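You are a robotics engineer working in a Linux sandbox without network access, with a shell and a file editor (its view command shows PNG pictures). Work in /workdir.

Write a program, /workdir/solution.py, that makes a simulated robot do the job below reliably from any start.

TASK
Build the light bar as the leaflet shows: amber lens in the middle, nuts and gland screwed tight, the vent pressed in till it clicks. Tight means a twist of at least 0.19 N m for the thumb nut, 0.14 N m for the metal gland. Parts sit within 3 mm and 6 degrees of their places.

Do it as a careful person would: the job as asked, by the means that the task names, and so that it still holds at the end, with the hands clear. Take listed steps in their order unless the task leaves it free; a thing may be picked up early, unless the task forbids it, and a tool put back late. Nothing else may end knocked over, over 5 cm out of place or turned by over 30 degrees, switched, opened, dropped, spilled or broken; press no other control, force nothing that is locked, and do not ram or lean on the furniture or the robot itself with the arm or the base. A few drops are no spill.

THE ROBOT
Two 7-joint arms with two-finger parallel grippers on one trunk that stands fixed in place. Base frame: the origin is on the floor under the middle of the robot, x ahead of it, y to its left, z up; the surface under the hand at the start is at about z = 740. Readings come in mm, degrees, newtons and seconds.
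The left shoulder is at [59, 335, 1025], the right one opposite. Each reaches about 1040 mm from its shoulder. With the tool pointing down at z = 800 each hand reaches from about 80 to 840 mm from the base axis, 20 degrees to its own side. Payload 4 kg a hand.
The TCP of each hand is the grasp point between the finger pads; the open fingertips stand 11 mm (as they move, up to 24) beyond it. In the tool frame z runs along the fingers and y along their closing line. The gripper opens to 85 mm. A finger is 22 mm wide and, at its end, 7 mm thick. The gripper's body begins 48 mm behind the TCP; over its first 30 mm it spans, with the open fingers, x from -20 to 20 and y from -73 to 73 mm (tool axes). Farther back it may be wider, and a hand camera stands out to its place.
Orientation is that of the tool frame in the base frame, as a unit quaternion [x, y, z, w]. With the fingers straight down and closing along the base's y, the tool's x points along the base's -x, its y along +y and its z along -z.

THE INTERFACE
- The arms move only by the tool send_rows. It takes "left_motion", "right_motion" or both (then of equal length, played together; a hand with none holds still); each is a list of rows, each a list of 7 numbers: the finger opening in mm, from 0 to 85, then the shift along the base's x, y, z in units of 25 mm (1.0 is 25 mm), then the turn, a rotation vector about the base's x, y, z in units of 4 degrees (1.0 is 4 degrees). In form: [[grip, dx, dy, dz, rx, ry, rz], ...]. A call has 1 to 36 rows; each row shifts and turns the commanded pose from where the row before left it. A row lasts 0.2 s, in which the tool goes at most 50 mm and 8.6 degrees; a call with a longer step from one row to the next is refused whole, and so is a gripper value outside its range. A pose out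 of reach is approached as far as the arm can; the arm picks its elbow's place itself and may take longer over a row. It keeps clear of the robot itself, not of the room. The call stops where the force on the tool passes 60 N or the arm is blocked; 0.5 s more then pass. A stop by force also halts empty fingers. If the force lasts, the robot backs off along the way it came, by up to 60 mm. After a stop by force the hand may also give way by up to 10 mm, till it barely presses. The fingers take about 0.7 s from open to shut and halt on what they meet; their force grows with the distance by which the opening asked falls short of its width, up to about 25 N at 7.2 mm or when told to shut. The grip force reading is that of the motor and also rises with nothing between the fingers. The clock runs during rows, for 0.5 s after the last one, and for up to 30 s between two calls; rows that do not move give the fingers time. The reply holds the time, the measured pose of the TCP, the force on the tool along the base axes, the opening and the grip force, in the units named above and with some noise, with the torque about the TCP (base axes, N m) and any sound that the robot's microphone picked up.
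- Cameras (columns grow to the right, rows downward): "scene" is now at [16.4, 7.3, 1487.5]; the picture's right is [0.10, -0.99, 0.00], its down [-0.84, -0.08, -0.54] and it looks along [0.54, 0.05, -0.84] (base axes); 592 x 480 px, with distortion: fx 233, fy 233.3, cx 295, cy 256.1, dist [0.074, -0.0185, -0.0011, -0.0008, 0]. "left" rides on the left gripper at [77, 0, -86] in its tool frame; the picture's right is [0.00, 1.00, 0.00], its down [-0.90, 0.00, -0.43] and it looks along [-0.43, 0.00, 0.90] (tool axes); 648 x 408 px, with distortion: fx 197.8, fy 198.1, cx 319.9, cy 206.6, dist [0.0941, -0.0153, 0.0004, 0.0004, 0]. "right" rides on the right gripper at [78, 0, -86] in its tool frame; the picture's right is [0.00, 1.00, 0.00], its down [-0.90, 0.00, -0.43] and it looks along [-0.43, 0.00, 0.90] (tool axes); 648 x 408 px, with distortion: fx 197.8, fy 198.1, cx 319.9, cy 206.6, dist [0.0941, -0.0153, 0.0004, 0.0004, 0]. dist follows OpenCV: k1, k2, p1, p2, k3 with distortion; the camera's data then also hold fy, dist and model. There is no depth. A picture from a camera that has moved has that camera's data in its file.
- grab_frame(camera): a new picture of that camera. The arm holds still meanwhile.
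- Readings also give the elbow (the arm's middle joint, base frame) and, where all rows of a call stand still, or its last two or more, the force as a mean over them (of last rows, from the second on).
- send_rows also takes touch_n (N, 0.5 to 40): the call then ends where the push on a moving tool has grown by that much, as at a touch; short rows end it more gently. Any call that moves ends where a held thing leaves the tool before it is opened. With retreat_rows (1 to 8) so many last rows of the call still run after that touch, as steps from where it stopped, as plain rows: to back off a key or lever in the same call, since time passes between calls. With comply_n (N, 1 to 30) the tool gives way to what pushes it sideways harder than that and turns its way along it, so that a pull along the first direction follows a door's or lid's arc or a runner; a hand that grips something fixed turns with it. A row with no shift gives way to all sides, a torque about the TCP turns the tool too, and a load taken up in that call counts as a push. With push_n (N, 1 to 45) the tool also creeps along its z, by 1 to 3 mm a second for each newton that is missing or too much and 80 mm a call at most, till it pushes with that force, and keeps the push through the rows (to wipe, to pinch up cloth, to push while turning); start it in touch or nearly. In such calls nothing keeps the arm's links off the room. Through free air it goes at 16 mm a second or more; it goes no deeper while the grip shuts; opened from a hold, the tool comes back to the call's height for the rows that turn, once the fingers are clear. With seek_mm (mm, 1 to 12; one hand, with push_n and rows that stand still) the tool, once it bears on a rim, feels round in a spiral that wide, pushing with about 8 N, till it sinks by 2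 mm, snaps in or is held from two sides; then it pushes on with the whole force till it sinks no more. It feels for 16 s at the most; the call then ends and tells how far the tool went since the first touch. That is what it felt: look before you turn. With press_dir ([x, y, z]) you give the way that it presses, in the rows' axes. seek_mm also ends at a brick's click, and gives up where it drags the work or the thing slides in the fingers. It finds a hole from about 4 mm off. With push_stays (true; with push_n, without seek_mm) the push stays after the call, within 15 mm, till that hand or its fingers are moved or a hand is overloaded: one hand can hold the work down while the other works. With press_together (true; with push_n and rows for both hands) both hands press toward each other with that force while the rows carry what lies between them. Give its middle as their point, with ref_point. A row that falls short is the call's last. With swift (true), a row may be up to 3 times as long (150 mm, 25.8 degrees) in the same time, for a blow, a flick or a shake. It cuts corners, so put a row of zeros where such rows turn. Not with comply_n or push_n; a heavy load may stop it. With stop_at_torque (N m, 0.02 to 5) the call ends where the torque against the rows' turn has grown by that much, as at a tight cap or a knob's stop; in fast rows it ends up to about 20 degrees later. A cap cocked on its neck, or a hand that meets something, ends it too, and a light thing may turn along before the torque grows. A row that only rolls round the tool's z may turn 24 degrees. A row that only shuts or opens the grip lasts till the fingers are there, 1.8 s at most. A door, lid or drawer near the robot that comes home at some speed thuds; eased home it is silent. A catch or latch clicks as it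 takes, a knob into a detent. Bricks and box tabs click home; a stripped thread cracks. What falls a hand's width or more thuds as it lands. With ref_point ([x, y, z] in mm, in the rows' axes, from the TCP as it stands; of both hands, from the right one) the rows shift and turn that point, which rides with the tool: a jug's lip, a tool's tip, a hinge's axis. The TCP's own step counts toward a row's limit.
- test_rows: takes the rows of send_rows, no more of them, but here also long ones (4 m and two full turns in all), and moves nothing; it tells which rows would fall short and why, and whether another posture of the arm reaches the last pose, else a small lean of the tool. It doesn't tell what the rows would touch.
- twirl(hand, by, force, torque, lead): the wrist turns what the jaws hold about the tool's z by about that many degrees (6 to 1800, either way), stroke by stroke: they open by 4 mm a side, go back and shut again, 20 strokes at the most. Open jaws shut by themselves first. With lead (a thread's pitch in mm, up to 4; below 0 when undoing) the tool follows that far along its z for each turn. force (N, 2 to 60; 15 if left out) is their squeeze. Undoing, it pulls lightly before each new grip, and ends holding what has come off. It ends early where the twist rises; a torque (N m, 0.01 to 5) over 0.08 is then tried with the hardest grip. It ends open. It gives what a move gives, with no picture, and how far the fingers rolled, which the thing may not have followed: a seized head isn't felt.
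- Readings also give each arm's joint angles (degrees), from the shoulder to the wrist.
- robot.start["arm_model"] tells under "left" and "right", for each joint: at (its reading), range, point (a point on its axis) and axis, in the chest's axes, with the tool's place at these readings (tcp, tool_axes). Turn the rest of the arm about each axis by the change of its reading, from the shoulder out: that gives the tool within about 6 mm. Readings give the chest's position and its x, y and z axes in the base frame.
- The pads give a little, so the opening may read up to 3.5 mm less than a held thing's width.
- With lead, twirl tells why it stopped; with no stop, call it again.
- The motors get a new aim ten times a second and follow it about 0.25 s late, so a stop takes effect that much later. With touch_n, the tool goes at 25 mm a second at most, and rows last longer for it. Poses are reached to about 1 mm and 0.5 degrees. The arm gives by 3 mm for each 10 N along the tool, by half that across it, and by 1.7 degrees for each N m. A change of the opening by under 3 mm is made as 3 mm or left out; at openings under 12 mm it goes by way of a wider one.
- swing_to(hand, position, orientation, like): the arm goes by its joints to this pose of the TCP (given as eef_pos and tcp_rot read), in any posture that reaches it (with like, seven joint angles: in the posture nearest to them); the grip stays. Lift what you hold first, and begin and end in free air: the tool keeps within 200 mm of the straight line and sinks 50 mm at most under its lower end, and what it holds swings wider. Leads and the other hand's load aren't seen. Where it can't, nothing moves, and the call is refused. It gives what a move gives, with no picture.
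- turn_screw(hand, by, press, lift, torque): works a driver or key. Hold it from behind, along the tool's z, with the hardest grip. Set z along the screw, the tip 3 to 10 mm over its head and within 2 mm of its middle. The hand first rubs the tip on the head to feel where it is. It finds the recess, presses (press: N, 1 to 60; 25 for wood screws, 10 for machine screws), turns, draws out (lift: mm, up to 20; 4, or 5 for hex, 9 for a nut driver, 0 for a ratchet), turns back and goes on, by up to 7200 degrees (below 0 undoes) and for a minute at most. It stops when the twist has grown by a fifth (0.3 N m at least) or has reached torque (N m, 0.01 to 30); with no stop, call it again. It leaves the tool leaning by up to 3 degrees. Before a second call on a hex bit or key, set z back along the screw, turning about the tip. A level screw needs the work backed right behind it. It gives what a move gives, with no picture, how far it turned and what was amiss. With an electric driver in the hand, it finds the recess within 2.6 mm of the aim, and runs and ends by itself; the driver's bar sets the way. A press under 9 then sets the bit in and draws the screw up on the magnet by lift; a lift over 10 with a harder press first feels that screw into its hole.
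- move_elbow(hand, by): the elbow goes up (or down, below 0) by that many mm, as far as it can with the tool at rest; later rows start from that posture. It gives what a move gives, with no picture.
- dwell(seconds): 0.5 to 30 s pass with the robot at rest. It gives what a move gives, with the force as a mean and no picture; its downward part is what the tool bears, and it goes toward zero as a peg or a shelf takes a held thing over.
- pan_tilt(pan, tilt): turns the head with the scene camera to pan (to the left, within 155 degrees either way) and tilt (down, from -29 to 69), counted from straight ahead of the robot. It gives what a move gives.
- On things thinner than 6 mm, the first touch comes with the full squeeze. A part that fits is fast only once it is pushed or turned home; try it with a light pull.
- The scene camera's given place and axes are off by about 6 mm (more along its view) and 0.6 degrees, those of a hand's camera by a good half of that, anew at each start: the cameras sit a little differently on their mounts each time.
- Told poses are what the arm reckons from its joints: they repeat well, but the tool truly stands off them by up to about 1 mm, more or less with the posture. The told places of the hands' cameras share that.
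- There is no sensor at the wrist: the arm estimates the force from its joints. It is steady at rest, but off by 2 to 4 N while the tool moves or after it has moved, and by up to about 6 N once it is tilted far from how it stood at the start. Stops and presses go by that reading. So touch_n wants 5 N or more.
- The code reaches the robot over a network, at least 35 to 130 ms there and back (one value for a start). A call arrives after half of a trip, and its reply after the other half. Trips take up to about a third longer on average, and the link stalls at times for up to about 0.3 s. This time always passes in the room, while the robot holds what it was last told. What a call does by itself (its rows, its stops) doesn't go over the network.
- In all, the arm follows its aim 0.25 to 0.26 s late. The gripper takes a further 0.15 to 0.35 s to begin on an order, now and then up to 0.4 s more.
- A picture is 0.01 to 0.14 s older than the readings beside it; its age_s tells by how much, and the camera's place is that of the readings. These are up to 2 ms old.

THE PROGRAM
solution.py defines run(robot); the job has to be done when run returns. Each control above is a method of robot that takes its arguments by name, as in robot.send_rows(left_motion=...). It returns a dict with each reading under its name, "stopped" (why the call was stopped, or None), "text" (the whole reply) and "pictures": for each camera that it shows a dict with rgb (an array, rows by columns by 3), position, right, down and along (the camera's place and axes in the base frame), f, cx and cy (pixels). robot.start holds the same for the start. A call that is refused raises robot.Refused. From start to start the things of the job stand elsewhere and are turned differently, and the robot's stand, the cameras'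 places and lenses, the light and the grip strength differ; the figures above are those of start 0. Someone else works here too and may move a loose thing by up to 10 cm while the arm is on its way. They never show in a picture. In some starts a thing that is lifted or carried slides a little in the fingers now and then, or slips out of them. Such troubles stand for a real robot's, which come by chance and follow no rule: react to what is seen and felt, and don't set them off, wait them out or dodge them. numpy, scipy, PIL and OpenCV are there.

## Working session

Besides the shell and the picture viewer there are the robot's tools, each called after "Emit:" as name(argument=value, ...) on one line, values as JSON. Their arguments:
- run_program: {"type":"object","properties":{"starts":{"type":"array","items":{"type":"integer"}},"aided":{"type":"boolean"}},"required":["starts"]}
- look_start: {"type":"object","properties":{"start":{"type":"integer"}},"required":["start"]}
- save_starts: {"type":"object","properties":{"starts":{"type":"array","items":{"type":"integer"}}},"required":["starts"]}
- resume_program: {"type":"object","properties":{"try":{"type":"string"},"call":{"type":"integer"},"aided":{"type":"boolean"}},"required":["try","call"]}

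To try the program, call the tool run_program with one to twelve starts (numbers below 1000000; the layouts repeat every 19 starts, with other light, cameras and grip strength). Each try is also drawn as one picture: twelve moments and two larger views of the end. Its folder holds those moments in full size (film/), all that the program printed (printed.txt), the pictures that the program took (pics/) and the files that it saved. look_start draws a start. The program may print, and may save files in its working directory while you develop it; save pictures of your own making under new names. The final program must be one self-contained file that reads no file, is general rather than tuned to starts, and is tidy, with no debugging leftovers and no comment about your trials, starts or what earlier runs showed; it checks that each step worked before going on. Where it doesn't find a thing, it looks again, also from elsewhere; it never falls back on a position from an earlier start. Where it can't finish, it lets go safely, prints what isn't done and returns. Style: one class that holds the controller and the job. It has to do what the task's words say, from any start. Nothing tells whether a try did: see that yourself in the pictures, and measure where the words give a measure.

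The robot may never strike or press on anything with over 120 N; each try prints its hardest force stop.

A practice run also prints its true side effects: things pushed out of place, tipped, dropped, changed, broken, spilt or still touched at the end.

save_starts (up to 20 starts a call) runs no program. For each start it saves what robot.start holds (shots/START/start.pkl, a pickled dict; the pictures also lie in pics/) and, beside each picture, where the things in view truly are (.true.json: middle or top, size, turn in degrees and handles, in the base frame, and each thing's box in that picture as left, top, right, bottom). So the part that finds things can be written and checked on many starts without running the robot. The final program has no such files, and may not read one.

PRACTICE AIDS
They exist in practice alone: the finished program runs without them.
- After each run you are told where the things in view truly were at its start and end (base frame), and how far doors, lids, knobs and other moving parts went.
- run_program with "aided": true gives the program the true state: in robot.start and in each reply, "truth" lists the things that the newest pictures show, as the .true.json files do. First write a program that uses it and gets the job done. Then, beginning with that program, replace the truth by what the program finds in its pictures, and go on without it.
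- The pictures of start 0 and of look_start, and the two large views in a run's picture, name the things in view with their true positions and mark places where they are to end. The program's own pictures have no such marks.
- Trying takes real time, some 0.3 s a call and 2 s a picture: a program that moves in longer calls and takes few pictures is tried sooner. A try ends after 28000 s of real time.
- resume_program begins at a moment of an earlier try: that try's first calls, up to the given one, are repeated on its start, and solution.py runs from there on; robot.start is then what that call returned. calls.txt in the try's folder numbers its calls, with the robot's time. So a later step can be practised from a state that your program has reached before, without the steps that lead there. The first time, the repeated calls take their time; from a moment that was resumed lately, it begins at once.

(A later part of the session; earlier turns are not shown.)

View /workdir/tmp/a.png

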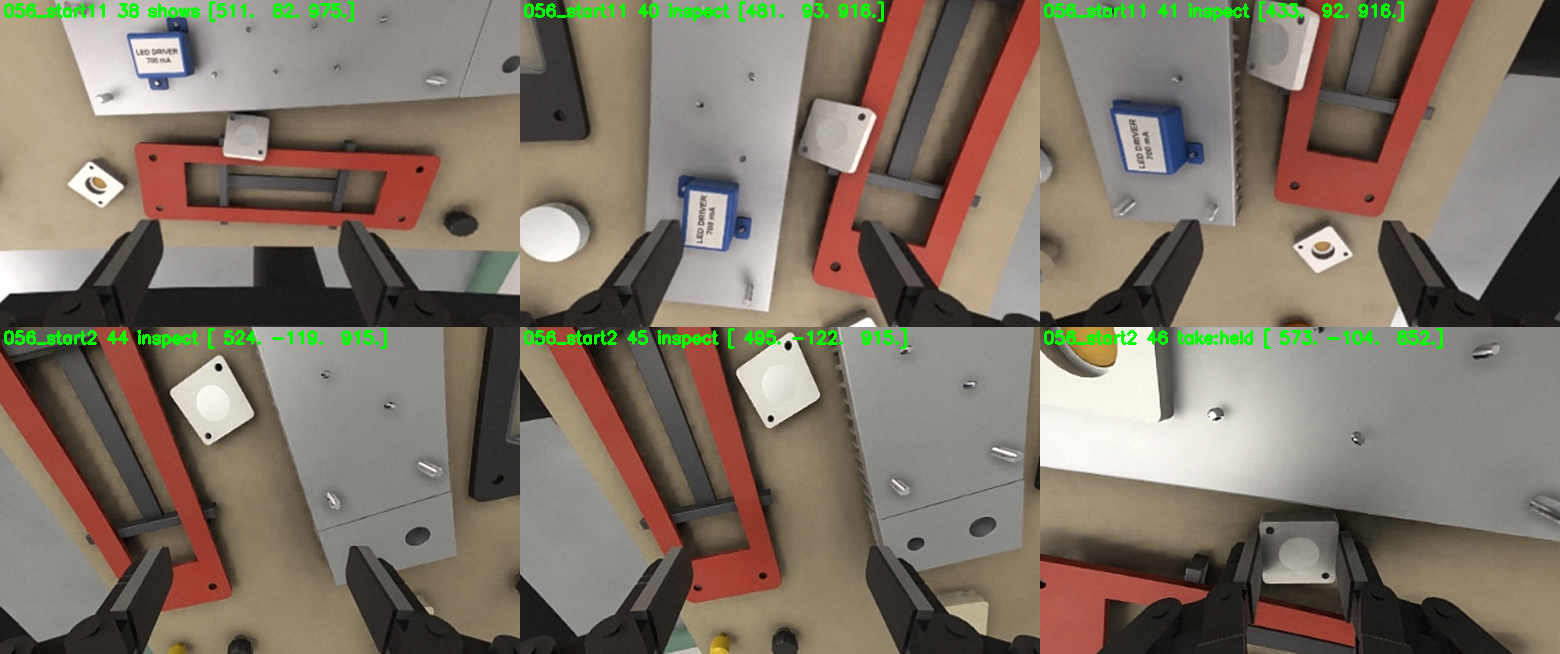

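```bash
cd /workdir; ls; cat build.sh; wc -l dev/*.py solution.py; ls tmp | head -80
```

```text
build.sh
dev
dev_033
dev_036
dev_039
dev_042
dev_045
dev_052
pics
runs
shots
solution.py
start0
tmp
#!/bin/bash
cd /workdir
if [ "$1" = final ]; then cat dev/a_geo.py dev/b_see.py dev/c_job.py | grep -v '#dbg' > solution.py
else cat dev/a_geo.py dev/b_see.py dev/c_job.py dev/z_dbg.py > solution.py; fi
python3 -c "import ast;ast.parse(open('solution.py').read())" && wc -l solution.py
   199 dev/a_geo.py
   304 dev/b_see.py
   793 dev/c_job.py
   163 dev/core.py
   128 dev/d_data.py
    41 dev/z_dbg.py
    31 dev/z_drop.py
    38 dev/z_flip.py
    21 dev/z_gland.py
    24 dev/z_plate.py
    38 dev/z_range.py
    17 dev/z_seat.py
  1199 solution.py
  2996 total
D.py
P.py
R.py
a.png
a1.png
a2.png
b.png
base_left.npy
base_right.npy
bias.py
c.png
cal1.py
cal_left.npy
cal_right.npy
cam.py
confirms.py
crop.py
dsum.py
e1.py
e_servo.py
e_tidy.py
ed.py
final_045.py
final_052.py
fit.py
fp.py
gl.py
gl2.py
lib0.py
m0.png
m18.png
m9.png
meas1.py
meas2.py
meas3.py
meas4.py
meas5.py
mont.py
o1.txt
o2.txt
pics.py
reach.py
rest.py
rows.pkl
rp.py
seats.py
show.py
st.py
sum.sh
t1.py
t10.py
t11.py
t12.py
t13.py
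t14.py
t15.py
t16.py
t17.py
t18.py
t19.py
t2.py
t20.py
t21.py
t22.py
t3.pkl
t3.py
t30.py
t31.py
t32.py
t33.py
t4.py
t40.py
t41.py
t42.py
t43.py
t44.py
t45.py
t46.py
t47.py
t47b.py
```

```bash
cd /workdir; cat dev/b_see.py
```

```text
# Recognising the parts

TAN = np.array([170., 157., 131.])
RED, BLUE, WARM, LIGHT = np.array([[1., -1, 0], [0, 0, 1], [1, 0, -1], [.6, .6, .6]])
STUDS = [(a * 124.85, b * 28.) for a in (1, -1) for b in (1, -1)]
GLAND_HOLE, VENT_HOLE = (146.7, 20.1), (146.7, -21.9)


def tones(image):
    """Brightness, blueness and greenness against the table's colour."""
    r, g, b = np.moveaxis(np.log((image + 5) / (TAN + 5)), -1, 0)
    return (r + g + b) / 3, b - r, g - (r + b) / 2


def balance(view, level):
    """Takes the camera's cast and exposure out of a picture by the table, the warmest wide area in it."""
    image, valid, _ = rectify(view, (620, 0, level), (220, 620), 6)
    pixels = image[valid]
    if len(pixels) < 100:
        return
    _, blue, green = tones(pixels)
    plain = np.abs(green - np.percentile(green, 50, method='nearest')) < .12
    cast = np.percentile(blue[plain], 20, method='nearest')
    for _ in range(4):
        table = plain & (np.abs(blue - cast) < .08)
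        cast = np.percentile(blue[table], 50, method='nearest')
    view.rgb = (view.rgb * TAN / np.median(pixels[table], 0)).astype(np.float32)


def classes(image, res):
    """Masks of the colours that tell the parts apart; res is the size of a pixel."""
    light, blue, green = tones(image)
    grey, warm = (blue > .12) & (blue < .5), (blue < -.3) & (green > .03)
    white, dark, lemon = grey & (light > .12), grey & (light < -.5), green > .3 - blue / 12
    span = cv2.morphologyEx(light, cv2.MORPH_GRADIENT, np.ones((2 * int(2.5 / res) + 1,) * 2))
    return dict(table=(np.abs(blue) < .11) & (light + 2 * blue < .33) & (light > -.6), busy=span > .25,
                grey=grey, white=white, pale=grey & (light > -.03), dim=grey & (light < -.25), metal=grey & ~dark,
                warm=warm, yellow=warm & lemon & (blue < -.6), amber=warm & ~lemon & (blue < -.9),
                blue=blue > .55, red=(blue < -.3) & (green < -.1))


# size: length, width and height of the face that is looked for. period: its symmetry in degrees, 0 if round.
# looks: (colour, least share, most share) in a band so many mm inside the outline.
# edges: the model to fit. share: how much of it has to be found.
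KINDS = dict(
    base=Item(size=(345.6, 85.2, 23.5), period=360, share=.55,
              looks={(4, 50): [('metal', .75, 1)], (-24, -8): [('metal', 0, .4)]},
              edges=[frame(345.6, 85.2, 23.5, WARM, 3, 5, 1), ring(7.85, 23.5, LIGHT, GLAND_HOLE),
                     ring(5.55, 23.5, LIGHT, VENT_HOLE)]),
    gasket=Item(size=(281.7, 84., 4.), period=180, share=.6,
                looks={(2, 15): [('red', .6, 1)]},
                edges=[frame(281.7, 84., 4, -RED, 8, 4, 1), frame(193.2, 49.4, 4, RED, 3, 4, -1),
                       *(ring(3.05, 4, RED, at) for at in STUDS)]),
    hood=Item(size=(281.7, 84., 5.), period=180, share=.6,
              looks={(1, 8): [('dim', .6, 1)], (22, 50): [('dim', 0, .5)]},
              edges=[frame(281.7, 84., 5, LIGHT, 8, 4, 1), *(ring(3.1, 5, LIGHT, at) for at in STUDS)]),
    driver=Item(size=(35.6, 26.6, 22.), period=180, share=.7,
                looks={(5, 20): [('white', .45, 1)], (-3, 5): [('blue', .15, 1)]},
                edges=[frame(31.3, 20.3, 22.4, (-1, 0, 0), 2, 1.5), frame(35.6, 26.6, 22, WARM, 3, 2, 1)]),
    module=Item(size=(38.1, 38.1, 9.2), period=180, share=.7,
                looks={(2, 20): [('white', .45, .88), ('warm', .025, .25)]},
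                edges=[frame(38.1, 38.1, 9.2, -BLUE, 4, 2, 1), ring(9.9, 9.2, BLUE), ring(1.9, 9.2, BLUE, (14, 14)),
                       ring(1.9, 9.2, BLUE, (-14, -14))]),
    cup=Item(size=(38., 38., 24.8), period=0, share=.42,
             looks={(2, 20): [('grey', .72, 1), ('busy', .55, 1), ('white', 0, .48), ('warm', 0, .04),
                              ('blue', 0, .02)]},
             edges=[ring(17., 24.8, LIGHT), ring(7.4, 1.5, LIGHT), ring(19., 24., WARM)]),
    flood=Item(size=(38., 38., 14.3), period=0, share=.7,
               looks={(3, 20): [('pale', .85, 1), ('busy', 0, .2)], (-12, -4): [('white', 0, .3)]},
               edges=[ring(19., 14.3, -BLUE, wall=1)]),
    amber=Item(size=(38., 38., 14.3), period=0, share=.7,
               looks={(2, 20): [('amber', .22, 1), ('warm', .4, 1), ('grey', 0, .15)]},
               edges=[ring(19., 14.3, -WARM, wall=1)]),
    nut=Item(size=(24., 24., 18.8), period=0, share=.62,
             looks={(2, 12): [('dim', .85, 1)], (5, 12): [('busy', 0, .3)], (-12, -4): [('dim', 0, .35)]},
             edges=[ring(12.3, 17.8, LIGHT, wall=1)]),
    vent=Item(size=(18., 18., 20.), period=0, share=.8,
              looks={(2, 9): [('yellow', .6, 1)]},
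              edges=[ring(9., 20., -WARM, wall=1)]),
    gland=Item(size=(28., 28., 18.), period=0, share=.7,
               looks={(3, 14): [('metal', .15, 1), ('dim', 0, .35), ('warm', 0, .1)], (6, 14): [('busy', .6, 1)],
                      (-14, -7): [('grey', 0, .12)]},
               edges=[ring(4.35, 32., LIGHT)]))
# Parts that have fallen over. tilt: how far. then: the pose that they are turned into next.
# bodies: (shade, rings as radius and distance from the middle of the head) to draw them by, the hindmost first.
FALLEN = {
    'tipped cup': Item(size=(44., 38., 18.5), period=360, share=.6, tilt=59, then='cup',
                       looks={(9, 22): [('grey', .6, 1), ('busy', .6, 1), ('dim', 0, .36), ('warm', 0, .06),
                                        ('blue', 0, .04)],
                              (3, 9): [('grey', .26, .75)], (-12, -4): [('grey', 0, .25)]},
                       bodies=[(60, [(7, -21.4), (7, -6)]), (150, [(13, -8), (16.3, 5.4)]), (255, [(16.3, 5.4)])]),
    'lying nut': Item(size=(28., 24., 12.), period=360, share=.77, tilt=90, then='nut',
                      looks={(5, 14): [('grey', .65, 1), ('dim', .45, 1)], (-12, -5): [('grey', 0, .3)]},
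                      bodies=[(60, [(6, -13.2), (6, -5.6)]), (255, [(12, -5.6), (12, 5.6)])]),
    'upturned nut': Item(size=(24., 24., 12.), period=0, share=.88, tilt=180, then='lying nut',
                         looks={(1, 4): [('dim', .55, 1)], (5, 12): [('grey', .7, 1), ('busy', .5, 1)],
                                (-12, -5): [('grey', 0, .3)]},
                         bodies=[(255, [(12, -5.6), (12, 5.6)]), (100, [(6.5, -13.2)]), (255, [(3, -13.2)])]),
    'lying vent': Item(size=(28., 18., 9.), period=360, share=.68, tilt=90, then='vent',
                       looks={(7, 14): [('yellow', .6, 1)]},
                       bodies=[(60, [(4.5, -13.7), (4.5, -6.2)]), (255, [(9, -6.2), (9, 6.2)])]),
    'lying gland': Item(size=(32., 28., 18.), period=360, share=.85, tilt=90, then='gland', looks={}),
    'standing module': Item(size=(38.1, 38.1, 38.1), period=360, share=.8, tilt=90, then='module',
                            looks={(15, 20): [('white', .7, 1)], (2, 11): [('pale', .12, .5), ('warm', 0, .05)],
                                   (-13, -6): [('white', 0, .2)]},
                            edges=[frame(9.2, 38.1, 38.1, -BLUE, 2, 1.5, 1)]),
    'upturned module': Item(size=(38.1, 38.1, 9.2), period=360, share=.8, tilt=180, then='standing module',
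                            looks={(2, 20): [('grey', .8, 1), ('pale', .4, 1)], (-14, -9): [('white', 0, .2)]},
                            edges=[frame(38.1, 38.1, 9.2, -BLUE, 4, 2, 1)])}
# Parts that have dropped onto the base's plate or lean against something.
STRAYS = {'stray driver': KINDS['driver'],
          'stray module': Item(size=(38.1, 38.1, 9.2), looks={(14, 20): [('warm', .3, 1)], (2, 9): [('grey', .6, 1)]})}
KINDS.update({**FALLEN, **STRAYS})
# How high the middle of a part's head is above the table; a module is let go from a little higher.
HEADS = {'cup': 19.4, 'tipped cup': 18.5, 'nut': 13.2, 'lying nut': 12., 'upturned nut': 5.6,
         'vent': 13.7, 'lying vent': 9., 'gland': 16., 'lying gland': 12.,
         'module': 11., 'standing module': 19., 'upturned module': 4.6}
# A gland on its side, x toward its dome: (weight, x from, x to, |y| from, |y| to) for brightness and for blueness.
LYING = ([(-1.3, -5.5, -3, 7, 12), (.65, -9.5, -6.5, 7, 12), (.65, -2, 2, 7, 12), (.5, 10, 14, 0, 7),
          (-.5, -15, -11, 0, 12)],
         [(4, -10, 12, 0, 6.5), (-2, -10, 12, 8, 12), (-1, 18, 21, 0, 7), (-1, -21, -18, 0, 7)])
# The top of a held nut, and the tip and the root of a stud from where the nut's foot comes to rest on it.
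NUT_TOP = [ring(12.3, 18.6, LIGHT, wall=1)]
STUD = [ring(3., -.5, -LIGHT, wall=1), ring(3., -5.2, -LIGHT, wall=-1)]


def part_of(kind):
    return kind.split()[-1]


def outside(kind, x, y):
    """How far points of a thing's own frame lie outside its outline."""
    length, width, _ = KINDS[kind].size
    return np.maximum(abs(x) - length / 2, abs(y) - width / 2) if length > 100 else np.hypot(x, y) - length / 2


def beyond(thing, points):
    """How far points lie outside the outline of a thing."""
    local = (points - thing.pos) @ rz(thing.yaw)
    length, width, _ = KINDS[thing.kind].size
    if KINDS[thing.kind].period:
        return np.maximum(abs(local[..., 0]) - length / 2, abs(local[..., 1]) - width / 2)
    return np.hypot(local[..., 0], local[..., 1]) - length / 2


def brightest(view, spot, half):
    """The greatest brightness that a view shows on a level square round a spot."""
    return tones(rectify(view, spot, (half, half), half / 3)[0])[0].max()


def scan(view, kind, middle, half, least_free=.2):
    """The places round middle, on its level, whose colours match a kind of thing; alone tells how free each stands."""
    spec = KINDS[kind]
    long = spec.size[0] > 100
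    res = 4. if long else 2. if half > 150 else 1.25
    image, valid, points = rectify(view, middle + UP * spec.size[2], (half, half), res)
    masks = classes(image, res)
    reach = int((np.hypot(*spec.size[:2]) / 2 + 25) / res)
    x, y = np.mgrid[-reach:reach + 1, -reach:reach + 1] * res
    best, yaws, alone = np.zeros((3, *valid.shape))
    for yaw in np.arange(0, 180, 3) if long else [0.]:
        c, s = np.cos(np.radians(yaw)), np.sin(np.radians(yaw))
        depth, score = -outside(kind, c * x + s * y, c * y - s * x), np.ones(valid.shape)
        for (start, end), colours in {**spec.looks, (-13, -5): [('table', least_free, 1)]}.items():
            band = np.float32((depth >= start) & (depth <= end))
            seen, *hits = (cv2.filter2D(np.float32(mask), -1, band / band.sum(), borderType=cv2.BORDER_CONSTANT)
                           for mask in [valid] + [valid & masks[colour[0]] for colour in colours])
            score *= seen > (.6 if long or start < 0 else .9)
            for hit, (_, least, most) in zip(hits, colours):
                share = hit / np.maximum(seen, .01)
                score *= (share > least - .001) * (share < most + .001) * (1 + share * (least > 0))
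        better = score > best
        best[better], yaws[better], alone[better] = score[better], yaw, share[better]
    finds = []
    while best.max() > 0:
        peak = np.unravel_index(best.argmax(), best.shape)
        near = np.linalg.norm(points - points[peak], axis=2) < spec.size[0] * .8
        spot = points[near & (best > best[peak] * .98)].mean(0)
        finds.append(Item(kind=kind, pos=spot - UP * spec.size[2], yaw=yaws[peak], alone=alone[peak]))
        best[near] = 0
    return finds


def measure_lying(view, middle):
    """The pose of a gland that lies on its side."""
    image, _, points = rectify(view, middle + UP * 18, (30, 30), .6)
    channels = [np.float32(np.clip(tone, -.6, .4)) for tone in tones(image)[:2]]
    x, y = np.mgrid[-36:37, -36:37] * .6
    poses = []
    for yaw in np.arange(0, 360, 4.):
        c, s = np.cos(np.radians(yaw)), np.sin(np.radians(yaw))
        along, across, score = c * x + s * y, abs(c * y - s * x), 0
        for channel, boxes in zip(channels, LYING):
            for weight, start, end, inner, outer in boxes:
                box = np.float32((along >= start) & (along <= end) & (across >= inner) & (across <= outer))
                score = score + weight * cv2.filter2D(channel, -1, box / box.sum())
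        peak = np.unravel_index(score.argmax(), score.shape)
        poses.append(Item(kind='lying gland', pos=points[peak] - UP * 18, yaw=yaw, share=score[peak]))
    return max(poses, key=lambda pose: pose.share)


def grain(image, least):
    """Which way the colours change in a picture, as complex numbers that don't tell up from down."""
    down, right = np.gradient(ndimage.gaussian_filter(np.log(image + 25), (1, 1, 0)), axis=(0, 1))
    change = np.sum((down + 1j * right) ** 2, 2)
    return change / (abs(change) + least)


def measure_fallen(view, thing):
    """The pose of a part that has fallen over, from how a drawing of it matches the picture's edges and colours."""
    spec, head = KINDS[thing.kind], thing.pos + UP * HEADS[thing.kind]
    image, _, points = rectify(view, head, (45, 45), .6)
    masks, seen, poses = classes(image, .6), grain(image, .006), []
    body = np.float32(masks['yellow'] if part_of(thing.kind) == 'vent' else ~masks['table'])
    for yaw in np.arange(0, spec.period or 1, 5.):
        drawing, rot = np.zeros((101, 101), np.uint8), rz(yaw) @ spin([0, spec.tilt, 0])
        for shade, rings in spec.bodies:
            rays = head - view.pos + np.vstack([ring(*each, None).points for each in rings]) @ rot.T
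            flat = view.pos - head + rays * (head[2] - view.pos[2]) / rays[:, 2:]
            outline = cv2.convexHull(np.int32((flat[:, 1::-1] / .6 + 50) * 16))
            cv2.fillConvexPoly(drawing, outline, shade, cv2.LINE_AA, 4)
        lines, inner = grain(np.float32(drawing)[..., None], .03), np.uint8(drawing > 30)
        outer = cv2.dilate(inner, disc(13)) - inner
        score = (sum(cv2.filter2D(half(seen), -1, half(lines)) for half in (np.real, np.imag)) / abs(lines).sum()
                 + cv2.filter2D(body, -1, inner / inner.sum() - outer / outer.sum()) / 2)
        score *= np.linalg.norm(points - head, axis=2) < 18
        peak = np.unravel_index(score.argmax(), score.shape)
        poses.append(Item(kind=thing.kind, pos=points[peak] - head + thing.pos, yaw=yaw, share=score[peak]))
    return max(poses, key=lambda pose: pose.share)


def measure(view, thing):
    """The pose of a level thing that was seen roughly; share tells how much of its edges is there."""
    spec = KINDS[thing.kind]
    if spec.size[0] > 100:
        yaws, reaches = thing.yaw + np.arange(0, spec.period, 180), (9, 4, 2, 1.5)
    else:
        yaws, reaches = thing.yaw + np.arange(0, 180 if spec.period else 1, 22.5), (4, 2.5, 1.5)
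    slack = (6, 6, 8 if thing.kind == 'gasket' else 0, 0, 0, 15 * bool(spec.period))
    best = max((fit(view, spec.edges, thing.pos, rz(yaw), slack, reaches) for yaw in yaws), key=lambda each: each.share)
    return Item(kind=thing.kind, **vars(best))


def measure_stray(view, thing):
    """The pose of a part that may lie aslant, as if it lay level under the middle of its top."""
    spec = KINDS[part_of(thing.kind)]
    top = UP * spec.size[2]
    starts = [(rz(yaw) @ spin(np.multiply(axis, tilt)), thing.pos + top + UP * tilt / 4) for tilt in (0, 25, 50)
              for axis in np.eye(3)[:2 if tilt else 1] for yaw in np.arange(0, 360 if tilt else 180, 22.5)]
    best = max((fit(view, spec.edges, middle - rot @ top, rot, (6, 6, 8, 20, 20, 15), (6, 4, 2.5, 1.5))
                for rot, middle in starts), key=lambda each: each.share)
    return Item(kind=part_of(thing.kind), pos=best.pos + best.rot @ top - top, yaw=best.yaw, share=best.share,
                slope=best.rot[:, 2])


def measure_gland(view, thing):
    """The pose of the gland, which stands if its dark bore shows from above, and else lies."""
    standing = measure(view, Item(kind='gland', pos=thing.pos, yaw=0.))
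    if standing.share > .7 and brightest(view, standing.pos + UP * 32, 1.5) < -.5:
        gland = standing
    else:
        gland = measure_lying(view, measure_lying(view, thing.pos).pos)
    x, y = np.mgrid[-32:33, -32:33]
    image, valid = sample(view, gland.pos + np.stack([x, y, 14 + 0 * x], -1) @ rz(gland.yaw).T)
    radius = np.hypot(np.maximum(abs(x) - 4, 0), y)
    alone = (classes(image, 1.)['table'] & valid)[(radius > 19) & (radius < 27)].mean() > .55
    light, blue, _ = np.percentile(tones(image[radius < 10]), 75, axis=1)
    gland.share *= alone and light > -.35 and blue < (.36 if light > .55 else .26)
    return gland


def measured(view, finds, leeway):
    """The poses of those finds that are what they seemed to be."""
    ways = {**{kind: measure_fallen for kind, spec in FALLEN.items() if hasattr(spec, 'bodies')},
            **dict.fromkeys(STRAYS, measure_stray), 'gland': measure_gland}
    things = [ways.get(find.kind, measure)(view, find) for find in finds]
    return [thing for thing in things if thing.share > KINDS[thing.kind].share * (1 - leeway)]


def offset(view, edges, pos):
    """How far round edges next to the fingers lie from where they are expected; zero if they don't show."""
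    found = fit(Item(**{**vars(view), 'hidden': view.fingers}), edges, pos, np.eye(3), (2, 2, 0, 0, 0, 0))
    return (found.pos - pos) * (found.share > .55)


def contours(view, load, face, drop):
    """The grain over the face of a held thing."""
    points = view.tool_pos + (load.at + face @ load.rot.T) @ view.tool_rot.T - UP * drop
    image, valid = sample(Item(**{**vars(view), 'hidden': view.fingers}), points)
    return grain(image, .003) * ndimage.binary_erosion(valid, iterations=2)


def slippage(view, load):
    """How far a held thing has slid down since the picture that was taken when it was gripped."""
    length, width, top = KINDS[load.kind].size
    x, y = np.mgrid[-length / 2 - 3:length / 2 + 3:.8, -width / 2 - 3:width / 2 + 3:.8]
    face = np.stack([x, y, top + 0 * x], -1)
    inside = beyond(Item(kind=load.kind, pos=np.zeros(3), yaw=0.), face) < 2
    gripped = contours(load.view, load, face, 0).conj() * inside
    drop = max(np.arange(0, 16, .5), key=lambda drop: np.sum(gripped * contours(view, load, face, drop)).real
               * (1.15 if abs(drop - load.drop) < 1.6 else 1))
    return drop if drop > 1.2 else 0.
```

```bash
cd /workdir; sed -n 1,420p dev/c_job.py
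```

```text
# The leaflet, and what an arm can do

# The height of the base's plate, of the gasket's rack and of safe travel, and where the cover sits along the base.
PLATE, RACK, TRAVEL, COVER = 23.5, 12., 130., -31.2
# Where the lamps sit along the base, and the pins and studs that stand up from its plate.
LAMPS = (-57.2, -10.2, 36.8)
PINS = [(x + side, side) for x in LAMPS for side in (14, -14)] + [(COVER + x, y) for x, y in STUDS]
# How high above a thing's foot the fingertips take it, how wide it is there if not as wide as all over, and its top.
TIPS = dict(driver=7., module=1.5, cup=15., flood=7., amber=7., gasket=-7., hood=22., nut=8., vent=11., gland=13.)
WAISTS = dict(hood=56., gland=26.)
TOPS = dict(base=24., gasket=16., hood=42.)
# A thread's pitch, the twist that tightens it, the stroke that there is room for, and how many strokes run free.
THREADS = dict(nut=Item(pitch=1., twist=.28, stroke=70., free=23),
               gland=Item(pitch=1.5, twist=.22, stroke=120., free=7))
# Where the camera hangs to look over the table: x, y and the tool's yaw.
OUTLOOKS = [(430, 130, 0), (430, 400, 0), (690, 330, 0), (690, -330, 0), (430, -400, 0), (430, -130, 0),
            (640, -30, 0), (560, -450, -50), (390, -220, 70), (390, 220, -70), (560, 480, 50), (760, 420, 30),
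            (760, -420, -30)]
# The cells of the maps of the table.
GROUND = np.stack(np.meshgrid(np.arange(200, 1100, 2.), np.arange(-800, 800, 2.), 0., indexing='ij'), -1)[:, :, 0]
# The sideways offsets at which a part is tried in its place.
NUDGES = [(0, 0), (-1.3, 0), (1.3, 0), (0, 1.3), (0, -1.3), (-2.6, 0), (2.6, 0),
          *itertools.product((-1.5, 1.5), repeat=2)]


def seat(kind, x, y=0., z=0., rim=0., yaw=0.):
    """A place on the base: z above its plate, rim how much higher the part first meets it, yaw that of the tool."""
    return Item(kind=kind, at=np.array([x, y, PLATE + z]), rim=rim, yaw=yaw, hand=None, spun=False)


def leaflet():
    return ([seat('driver', -104.1, rim=9)] + [seat('module', x, rim=9) for x in LAMPS]
            + [seat('cup', x, z=2, rim=7.5) for x in LAMPS]
            + [seat(kind, x, z=22, rim=5) for kind, x in zip(('flood', 'amber', 'flood'), LAMPS)]
            + [seat('gasket', COVER, rim=14.6), seat('hood', COVER, z=4, rim=10.6)]
            + [seat('nut', COVER + x, y, 14.2, 6, 20 * np.sign(x * y)) for x, y in np.array(STUDS)[[0, 3, 1, 2]]]
            + [seat('gland', *GLAND_HOLE, z=-1, rim=2), seat('vent', *VENT_HOLE, z=-6.5, rim=6.5, yaw=90)])


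def cells(grid, points):
    """What a map of the table holds at these points."""
    index = np.clip((points[..., :2] - GROUND[0, 0, :2]) / 2 + .5, 0, np.array(grid.shape) - 1).astype(int)
    return grid[index[..., 0], index[..., 1]]


def hull(opening):
    """Points on the underside of the hand, in the tool's frame."""
    half, tip = opening / 2, tip_reach(opening)
    return np.array([(x, side * (half + y), tip) for x in (-12, -6, 0, 6, 12) for y in (0, 4.5, 9) for side in (1, -1)]
                    + [(x, side * (half + y), tip - 40) for x in (-14, 14) for y in (20, 33) for side in (1, -1)]
                    + [(x, y, -62) for x in (50, 104) for y in (-25, 25)]
                    + [(x, y, z) for x, y in ((-45, 0), (-30, 35), (-30, -35)) for z in (-85, -130, -190)])


def strain(hand, pos, rot):
    """How awkward a pose is for an arm; infinite where it is out of reach."""
    arm = pos + rot @ WRIST_AT - hand.shoulder
    length, twist = np.linalg.norm(arm), abs(wrap(heading(rot) - bearing(arm)))
    if not 295 < length < 722 or twist > 145:
        return np.inf
    corner = np.arccos((length ** 2 + FOREARM ** 2 - UPPER_ARM ** 2) / (2 * FOREARM * length))
    pitch = corner - np.arcsin(arm[2] / length)
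    bend = -rot[:, 2] @ (arm * FLAT / np.linalg.norm(arm[:2]) * np.sin(pitch) + UP * np.cos(pitch))
    cramp = max(0, length - 680, 340 - length, 430 - np.linalg.norm(arm + 2 * hand.shoulder * (0, 1, 0)))
    return cramp / 10 + twist / 60 + 10 * max(0, .35 - bend) if bend > .1 else np.inf


def flipped(hand):
    """Whether the shoulder or the forearm has rolled over, which leaves the arm less room to turn."""
    return hand.joints[1] < -25 or abs(hand.joints[4]) > 100


def clash(hand, maps, pos, rot, opening):
    """How badly a hand would run into what stands on the table."""
    points = pos + hull(opening) @ rot.T
    close, near = (cells(heights, points) - (points[:, 2] - hand.table - 3) for heights in maps)
    return 8. * np.sum(close > 3) + .5 * np.sum(near > 3)


def standing_free(thing):
    """Whether a part was found level on its own foot."""
    return thing.kind not in FALLEN and not hasattr(thing, 'slope')


def holding(hand, thing, yaw, lean=0., tilt=0.):
    """A grasp: the tool's pose, and where the thing then sits in the tool's frame.

    A fallen part that is taken with the tool leaning toward its top is held as the pose that it is turned into.
    """
    kind, spec, level, rot = thing.kind, KINDS[thing.kind], tool(yaw, lean), tool(yaw, lean, tilt)
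    length, width, _ = spec.size
    width = length if spec.period and abs(wrap(yaw - thing.yaw, 180)) > 45 else WAISTS.get(part_of(kind), width)
    pose, foot = rz(thing.yaw if spec.period else yaw), np.zeros(3)
    if kind in FALLEN:
        kind = spec.then if lean == -30 and (yaw == thing.yaw or not spec.period) else kind
        turn = spec.tilt - getattr(KINDS[kind], 'tilt', 0)
        depth = min((HEADS[each] - 1.5 - 11 * abs(np.sin(slant))) / np.cos(slant)
                    for each, slant in zip((thing.kind, kind), np.radians([lean, lean + turn])))
        pose = pose @ spin([0, turn, 0])
        tips = UP * HEADS[thing.kind] + level[:, 2] * min(depth, 9)
        foot = UP * HEADS[thing.kind] - pose[:, 2] * HEADS[kind]
    else:
        sag = 11 * np.sin(np.radians(lean))
        tips = UP * (max(TIPS[kind], hand.table + 1 - thing.pos[2]) + abs(sag)) + rz(yaw)[:, 0] * sag
    load = Item(kind=kind, width=width, drop=0., under=max(0, -tips[2]), rot=level.T @ pose,
                at=level.T @ (foot - tips) + UP * tip_reach(width))
    pos = thing.pos + tips - rot[:, 2] * tip_reach(width)
    return Item(hand=hand, pos=pos, rot=rot, load=load, opening=min(85, width + 14))


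def setting(load, foot, yaw):
    """The tool's pose that stands a held thing on a spot."""
    rot = rz(yaw) @ load.rot.T
    return foot + UP * load.drop - rot @ load.at, rot


class Setback(Exception):
    """A step that didn't work and may be tried again."""


class LightBar:
    """The controller and the job.

    leads are places where a part may lie, long holds the measured poses of the base, the gasket and the hood, and
    ground tells for each cell of the table whether it was seen free (1) or taken (-1). leeway grows with the setbacks
    of a step and lets poorer matches in the pictures pass.
    """

    def __init__(self, robot):
        self.robot = robot
        self.hands = [Item(name=name, shoulder=at, mount=np.zeros(6), table=740., load=None, parked=False)
                      for name, at in SHOULDERS.items()]
        self.snapped = False
        self.read(robot.start)
        for hand in self.hands:
            self.resync(hand)
            picture = robot.start['pictures'][hand.name]
            hand.lever = camera_axes(picture) @ (picture['position'] - hand.pos)
            hand.opening = 85.
        self.ground = np.zeros(GROUND.shape[:2], np.int8)
        self.outlooks = itertools.cycle(OUTLOOKS)
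        self.leads, self.long, self.todo, self.done = [], {}, leaflet(), []
        self.failed_grasps, self.retries, self.leeway = [], 0, 0.

    # Moving

    def read(self, reply):
        self.reply, self.clock = reply, reply.get('clock', getattr(self, 'clock', 0))  #dbg
        self.snapped |= 'snap' in reply.get('text', '')
        for line in reply.get('text', '').split('\n'):  #dbg
            if line.startswith('heard'): print('   ', line)  #dbg
        for hand in self.hands:
            if hand.name + '_eef_pos' in reply:
                hand.pos = np.array(reply[hand.name + '_eef_pos'], float)
                hand.rot = Rotation.from_quat(reply[hand.name + '_tcp_rot']).as_matrix()
                hand.width, hand.force = reply[hand.name + '_grip_width'], reply[hand.name + '_force'][2]
                hand.joints = reply[hand.name + '_joint angles']
        return reply

    def resync(self, hand):
        """Takes the pose that was reached as the commanded one; its yaw counts on past half a turn."""
        ahead = bearing(hand.pos + hand.rot @ WRIST_AT - hand.shoulder) - np.sign(hand.shoulder[1]) * hand.joints[6]
        hand.aim = (hand.pos, hand.rot, ahead + wrap(heading(hand.rot) - ahead))

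    def make_room(self, hand):
        """Only one arm at a time is out over the table."""
        if hand.parked:
            for other in self.hands:
                self.park(other)

    def rows(self, hand, poses, step, turn, trim=0.):
        """Rows through the poses that keep the wrist from winding up; trim makes up for part of the last error."""
        pos, rot, yaw = hand.aim
        pos, rot, rows = pos + trim * (hand.pos - pos), spin(trim * angles(hand.rot @ rot.T)) @ rot, []
        for goal, goal_rot in poses:
            ahead = bearing(goal + goal_rot @ WRIST_AT - hand.shoulder)
            swing = wrap(heading(goal_rot) - yaw)
            if abs(yaw + swing - ahead) > 170:
                swing = ahead + wrap(heading(goal_rot) - ahead) - yaw
            rest = angles(rz(-swing) @ goal_rot @ rot.T)
            count = int(max(np.linalg.norm(goal - pos) / step, (abs(swing) + np.linalg.norm(rest)) / turn)) + 1
            stages = [rz(swing * k) @ spin(rest * k) for k in np.linspace(0, 1, count + 1)]
            rows += [[float(hand.opening), *((goal - pos) / count / 25).tolist(), *(angles(b @ a.T) / 4).tolist()]
                     for a, b in zip(stages, stages[1:])]
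            pos, rot, yaw = goal, goal_rot, yaw + swing
        return rows, (pos, rot, yaw)

    def can_go(self, hand, *poses):
        self.make_room(hand)
        rows, _ = self.rows(hand, poses, 400, 60)
        try:
            text = self.robot.test_rows(**{hand.name + '_motion': rows})['text']
        except self.robot.Refused:
            return False
        if 'fall short' in text: print('   no:', hand.name, poses[-1][0].round(), round(heading(poses[-1][1])), text[-150:])  #dbg
        return 'fall short' not in text

    def send(self, hand, rows, **guards):
        for first in range(0, len(rows), 36):
            reply = self.read(self.robot.send_rows(**{hand.name + '_motion': rows[first:first + 36]}, **guards))
            if stopped := reply['stopped']:
                print('   stop at', hand.pos, round(self.clock), hand.width)  #dbg
                self.resync(hand)
                raise Setback(f'the {hand.name} hand was stopped: {stopped}')

    def go(self, hand, *poses, step=40., trim=0., hold=0, give=12., **guards):
        self.make_room(hand)
        hand.parked = False
        rows, hand.aim = self.rows(hand, poses, step, 8., trim)
        self.send(hand, rows + [[float(hand.opening), 0, 0, 0, 0, 0, 0]] * hold, **guards)
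        if np.linalg.norm(hand.pos - hand.aim[0]) > give:
            print('   short', hand.pos, hand.aim[0], hand.joints)  #dbg
            self.resync(hand)
            raise Setback(f'the {hand.name} hand fell short')

    def grip(self, hand, opening):
        hand.opening = opening
        self.send(hand, [[float(opening), 0, 0, 0, 0, 0, 0]])

    def above(self, hand, pos, rot, height):
        """The pose raised to a height, and drawn toward the shoulder where the arm needs that."""
        pos = pos * FLAT + UP * max(height, pos[2])
        arm = pos + rot @ WRIST_AT - hand.shoulder
        spare = np.sqrt(724 ** 2 - arm[2] ** 2) / np.linalg.norm(arm[:2])
        return pos - arm * FLAT * max(0, 1 - spare), rot

    def route(self, hand, pos, rot, start=None):
        """Up, across at a safe height, and down."""
        here, here_rot = start or hand.aim[:2]
        height = max(hand.table + TRAVEL, min(here[2], pos[2]))
        rise = [(here + UP * 25, here_rot)] if here[2] < height - 40 else []
        return rise + [self.above(hand, here, here_rot, height), self.above(hand, pos, rot, height), (pos, rot)]

    def park(self, hand):
        """Takes a hand to the side, and there brings its arm back to its usual posture."""
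        if hand.parked:
            return
        pos, rot = np.array([380., np.sign(hand.shoulder[1]) * 540, 1000.]), tool(0)
        if flipped(hand) and not hand.load:
            with contextlib.suppress(Setback):
                self.go(hand, *self.route(hand, pos, rot)[:-2], (pos, tool(heading(hand.rot))))
        else:
            self.go(hand, *self.route(hand, pos, rot))
        if (flipped(hand) or np.abs(np.subtract(hand.joints, POSTURE)).max() > 45) and not hand.load:
            print('   unflip', hand.name, hand.joints)  #dbg
            self.read(self.robot.swing_to(hand=hand.name, position=pos.tolist(), like=POSTURE,
                                          orientation=Rotation.from_matrix(rot).as_quat().tolist()))
            print('   unflipped', hand.pos, hand.joints)  #dbg
            self.resync(hand)
        hand.parked = True

    def sink(self, hand, pos, rot, rim):
        """Lowers the tool toward a pose in small steps till it bears; returns how far above the pose that is."""
        self.go(hand, (pos + UP * (rim + 5), rot), step=5, trim=1, hold=2, touch_n=10)
        free = hand.force
        for height in np.arange(rim + 3.5, -9, -1.5):
            self.go(hand, (pos + UP * height, rot), trim=.6 * (height > rim and hand.force - free < 2.5), hold=2)
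            if hand.force - free > 5:
                return hand.pos[2] - pos[2]
        return -np.inf

    # Seeing

    def look(self, hand):
        """A picture of a hand's camera, placed by the TCP's reading so that seeing and moving share one frame."""
        picture = self.read(self.robot.grab_frame(camera=hand.name))['pictures'][hand.name]
        axes = camera_axes(picture)
        view = remount(Item(rgb=picture['rgb'].astype(np.float32), pos=hand.pos + axes.T @ hand.lever, rot=axes,
                            tool_pos=hand.pos, tool_rot=hand.rot,
                            **{key: picture[key] for key in ('f', 'fy', 'cx', 'cy', 'dist')}), hand.mount)
        view.hidden = view.fingers = finger_mask(view, hand)
        if hand.load:
            length, width, top = KINDS[hand.load.kind].size
            box = np.array(list(itertools.product((-length / 2 - 4, length / 2 + 4), (-width / 2 - 4, width / 2 + 4),
                                                  (0, TOPS.get(hand.load.kind, top + 12)))))
            view.hidden = view.fingers | blot(view, hand.pos + (hand.load.at + box @ hand.load.rot.T) @ hand.rot.T)
        self.keep(hand, view, picture['rgb'])  #dbg
        balance(view, hand.table)
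        return view

    def peer(self, hand, spot, height, yaw, leans=(15, 25, 35, 45, 0), maps=None):
        """A picture from straight above a spot, which also renews the map of the table; None if out of reach."""
        if flipped(hand) and not hand.load:
            self.park(hand)
        for rise, turn, lean in itertools.product((0, 30), (0, 60, -60, 110, -110), [None] if hand.load else leans):
            rot = rz(yaw + turn - heading(hand.load.rot.T)) @ hand.load.rot.T if hand.load else tool(yaw + turn, lean)
            pos = spot * FLAT + UP * (hand.table + height + rise) - rot @ CAMERA_AT
            clear = not maps or clash(hand, maps, pos, rot, 85) < 8
            if clear and strain(hand, pos, rot) < np.inf and self.can_go(hand, *self.route(hand, pos, rot)):
                break
        else:
            return None
        path = self.route(hand, pos, rot)
        if not hand.load:
            if hand.opening < 85 and hand.pos[2] < hand.table + 100:
                self.go(hand, *path[:-2])
                path = path[-2:]
            hand.opening = 85.
        self.go(hand, *path, hold=2)
        view = self.look(hand)
        image, valid = sample(view, GROUND + UP * (hand.table + 4))
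        valid &= np.linalg.norm((GROUND - view.pos)[..., :2], axis=2) < 1.1 * height
        table = ndimage.median_filter(classes(image, 2.)['table'], 3)
        self.ground[valid] = np.where(table, 1, -1)[valid]
        return view

    def heights(self, thing=None):
        """Maps of how high things stand on the table, a close one and one with a margin, without the given thing."""
        taken = cv2.morphologyEx(np.uint8(self.ground < 1), cv2.MORPH_CLOSE, disc(5))
        wide = cv2.dilate(cv2.morphologyEx(taken, cv2.MORPH_OPEN, disc(27)), disc(11)) & taken
        base = self.long['base']
        heights = np.where((wide > 0) & (GROUND[..., 0] > base.pos[0] + 130), 300, 28. * taken).astype(np.float32)
        for name, other in self.long.items():
            depth = beyond(other, GROUND)
            heights[depth < 40] = np.minimum(heights[depth < 40], TOPS[name])
            heights[depth < 0] = TOPS[name]
        heights[beyond(Item(kind='hood', pos=base.pos + base.rot[:, 0] * COVER, yaw=base.yaw), GROUND) < 0] = 66
        if thing and self.on_base(thing.pos):
            heights[beyond(base, GROUND) < 0] = PLATE
            for x, y in PINS:
                heights[np.linalg.norm((GROUND - base.pos - base.rot @ (x, y, 0))[..., :2], axis=2) < 4] = PLATE + 9
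            for other in self.fitted():
                heights[beyond(other, GROUND) < 0] = other.pos[2] - base.pos[2] + KINDS[other.kind].size[2]
        elif thing:
            heights[beyond(thing, GROUND) < dict(driver=13, gasket=25, hood=25).get(thing.kind, 6)] = 0
        return heights, cv2.dilate(heights, disc(7))

    def on_base(self, spot):
        return beyond(self.long['base'], spot) < 0

    def fitted(self):
        """The parts that are in their places."""
        base = self.long['base']
        return [Item(kind=step.kind, pos=base.pos + base.rot @ step.at, yaw=base.yaw)
                for step in leaflet()[:len(self.done)]]

    def nearest_hand(self, spot):
        return min(self.hands, key=lambda hand: gap(spot, hand.shoulder))

    def sight(self, hand, view, part, middle, half):
        """The loose parts of a kind that a picture shows, upright or fallen over."""
        level = middle * FLAT + UP * (hand.table + RACK * (part == 'gasket'))
        kinds = [kind for kind in KINDS if part_of(kind) == part and KINDS[kind].looks]
        finds = [find for kind in kinds for find in scan(view, kind, level, half)]
        finds = [find for find in finds if all(beyond(thing, find.pos) > 0 for name, thing in self.long.items()
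                                               if name in ('base', 'hood') and name != part)]
        if 'stray ' + part in STRAYS and 'base' in self.long:
            finds += [Item(**{**vars(find), 'alone': .5})
                      for find in scan(view, 'stray ' + part, level + UP * PLATE, half, 0)
                      if self.on_base(find.pos) and all(gap(find.pos, other.pos) > 12 for other in self.fitted())]
        return finds

    def survey(self):
        x, y, yaw = next(self.outlooks)
        spot = np.array([x, y, 0.])
        hand = self.nearest_hand(spot)
        view = self.peer(hand, spot, 330, yaw, (25, 10, 40))
        for part in {'base', *(step.kind for step in self.todo)} if view else ():
            for find in self.sight(hand, view, part, spot, 420 if part in TOPS else 300):
                find.kind, find.alone = part, find.alone * (.7 if find.kind in FALLEN else 1)
                twins = [lead for lead in self.leads if lead.kind == part and gap(lead.pos, find.pos) < 25]
                self.leads = [lead for lead in self.leads if not any(lead is twin for twin in twins)]
                self.leads.append(max(twins + [find], key=lambda lead: lead.alone))
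                if part == 'hood' and find.alone > .75:
                    self.long.setdefault(part, find)

    def remember(self, spot, part=None):
        """Notes the first place to look for a part, by default the one that is next."""
        self.leads.append(Item(kind=part or self.todo[0].kind, pos=spot, yaw=0., alone=2.))

    def inspect(self, hand, lead):
        """Measures a thing from close above, and follows it if it has been moved; None if it isn't there."""
        part, long = part_of(lead.kind), lead.kind in TOPS
        for _ in range(3):
            if long:
                view = self.peer(hand, lead.pos, 230, 0)
            else:
                yaw = bearing(lead.pos - hand.shoulder) + (0, 50, -50)[self.retries % 3]
                view = self.peer(hand, lead.pos, 150 if part == 'gland' else 175, yaw, maps=self.heights(lead))
            finds = self.sight(hand, view, part, lead.pos, 260 if long else 130) if view else []
            first = [find.kind == part or self.on_base(find.pos) for find in finds]
            things = (measured(view, itertools.compress(finds, first), self.leeway)
                      or measured(view, itertools.compress(finds, np.logical_not(first)), self.leeway))
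            print('   inspect', hand.name, lead.kind, lead.pos.round(), [f.kind for f in finds], [(t.kind, *t.pos.round(1), round(t.yaw, 1), round(t.share, 2)) for t in things])  #dbg
            if not things:
                return None
            known, lead = lead.yaw, min(things, key=lambda thing: gap(thing.pos, lead.pos) / 50 - thing.share)
            if lead.kind == 'standing module':
                # Both its faces look alike from above: if it is laid down on the wrong one, it is turned over again.
                lead.yaw = known + wrap(lead.yaw - known, 180)
            if gap(lead.pos, view.pos) < 20:
                if long:
                    self.long[part] = lead
                return lead
        return None

    def find(self, part):
        """Follows up where a part was seen, and looks over the table from place after place, till it is measured."""
        tried = []
        for count in range(len(OUTLOOKS) + 1):
            least = .78 if count < 3 else .45 if count < 7 else 0
            while fair := [i for i, lead in enumerate(self.leads) if lead.kind == part and lead.alone > least
                           and all(gap(lead.pos, spot) > 15 for spot in tried)]:
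                lead = self.leads.pop(max(fair, key=lambda i: self.leads[i].alone))
                if thing := self.inspect(self.nearest_hand(lead.pos), lead):
                    return thing
                tried.append(lead.pos)
            self.survey()
        raise Setback(f'no {part} in sight')

    def overlook(self, hand, step, height=235):
        """A picture of the base from above a place on it."""
        base = self.long['base']
        view = self.peer(hand, base.pos + base.rot[:, 0] * step.at[0] * .7, height, 0, (0, 15, 30))
        if not view:
            raise Setback('the base is out of reach')
        return view
```

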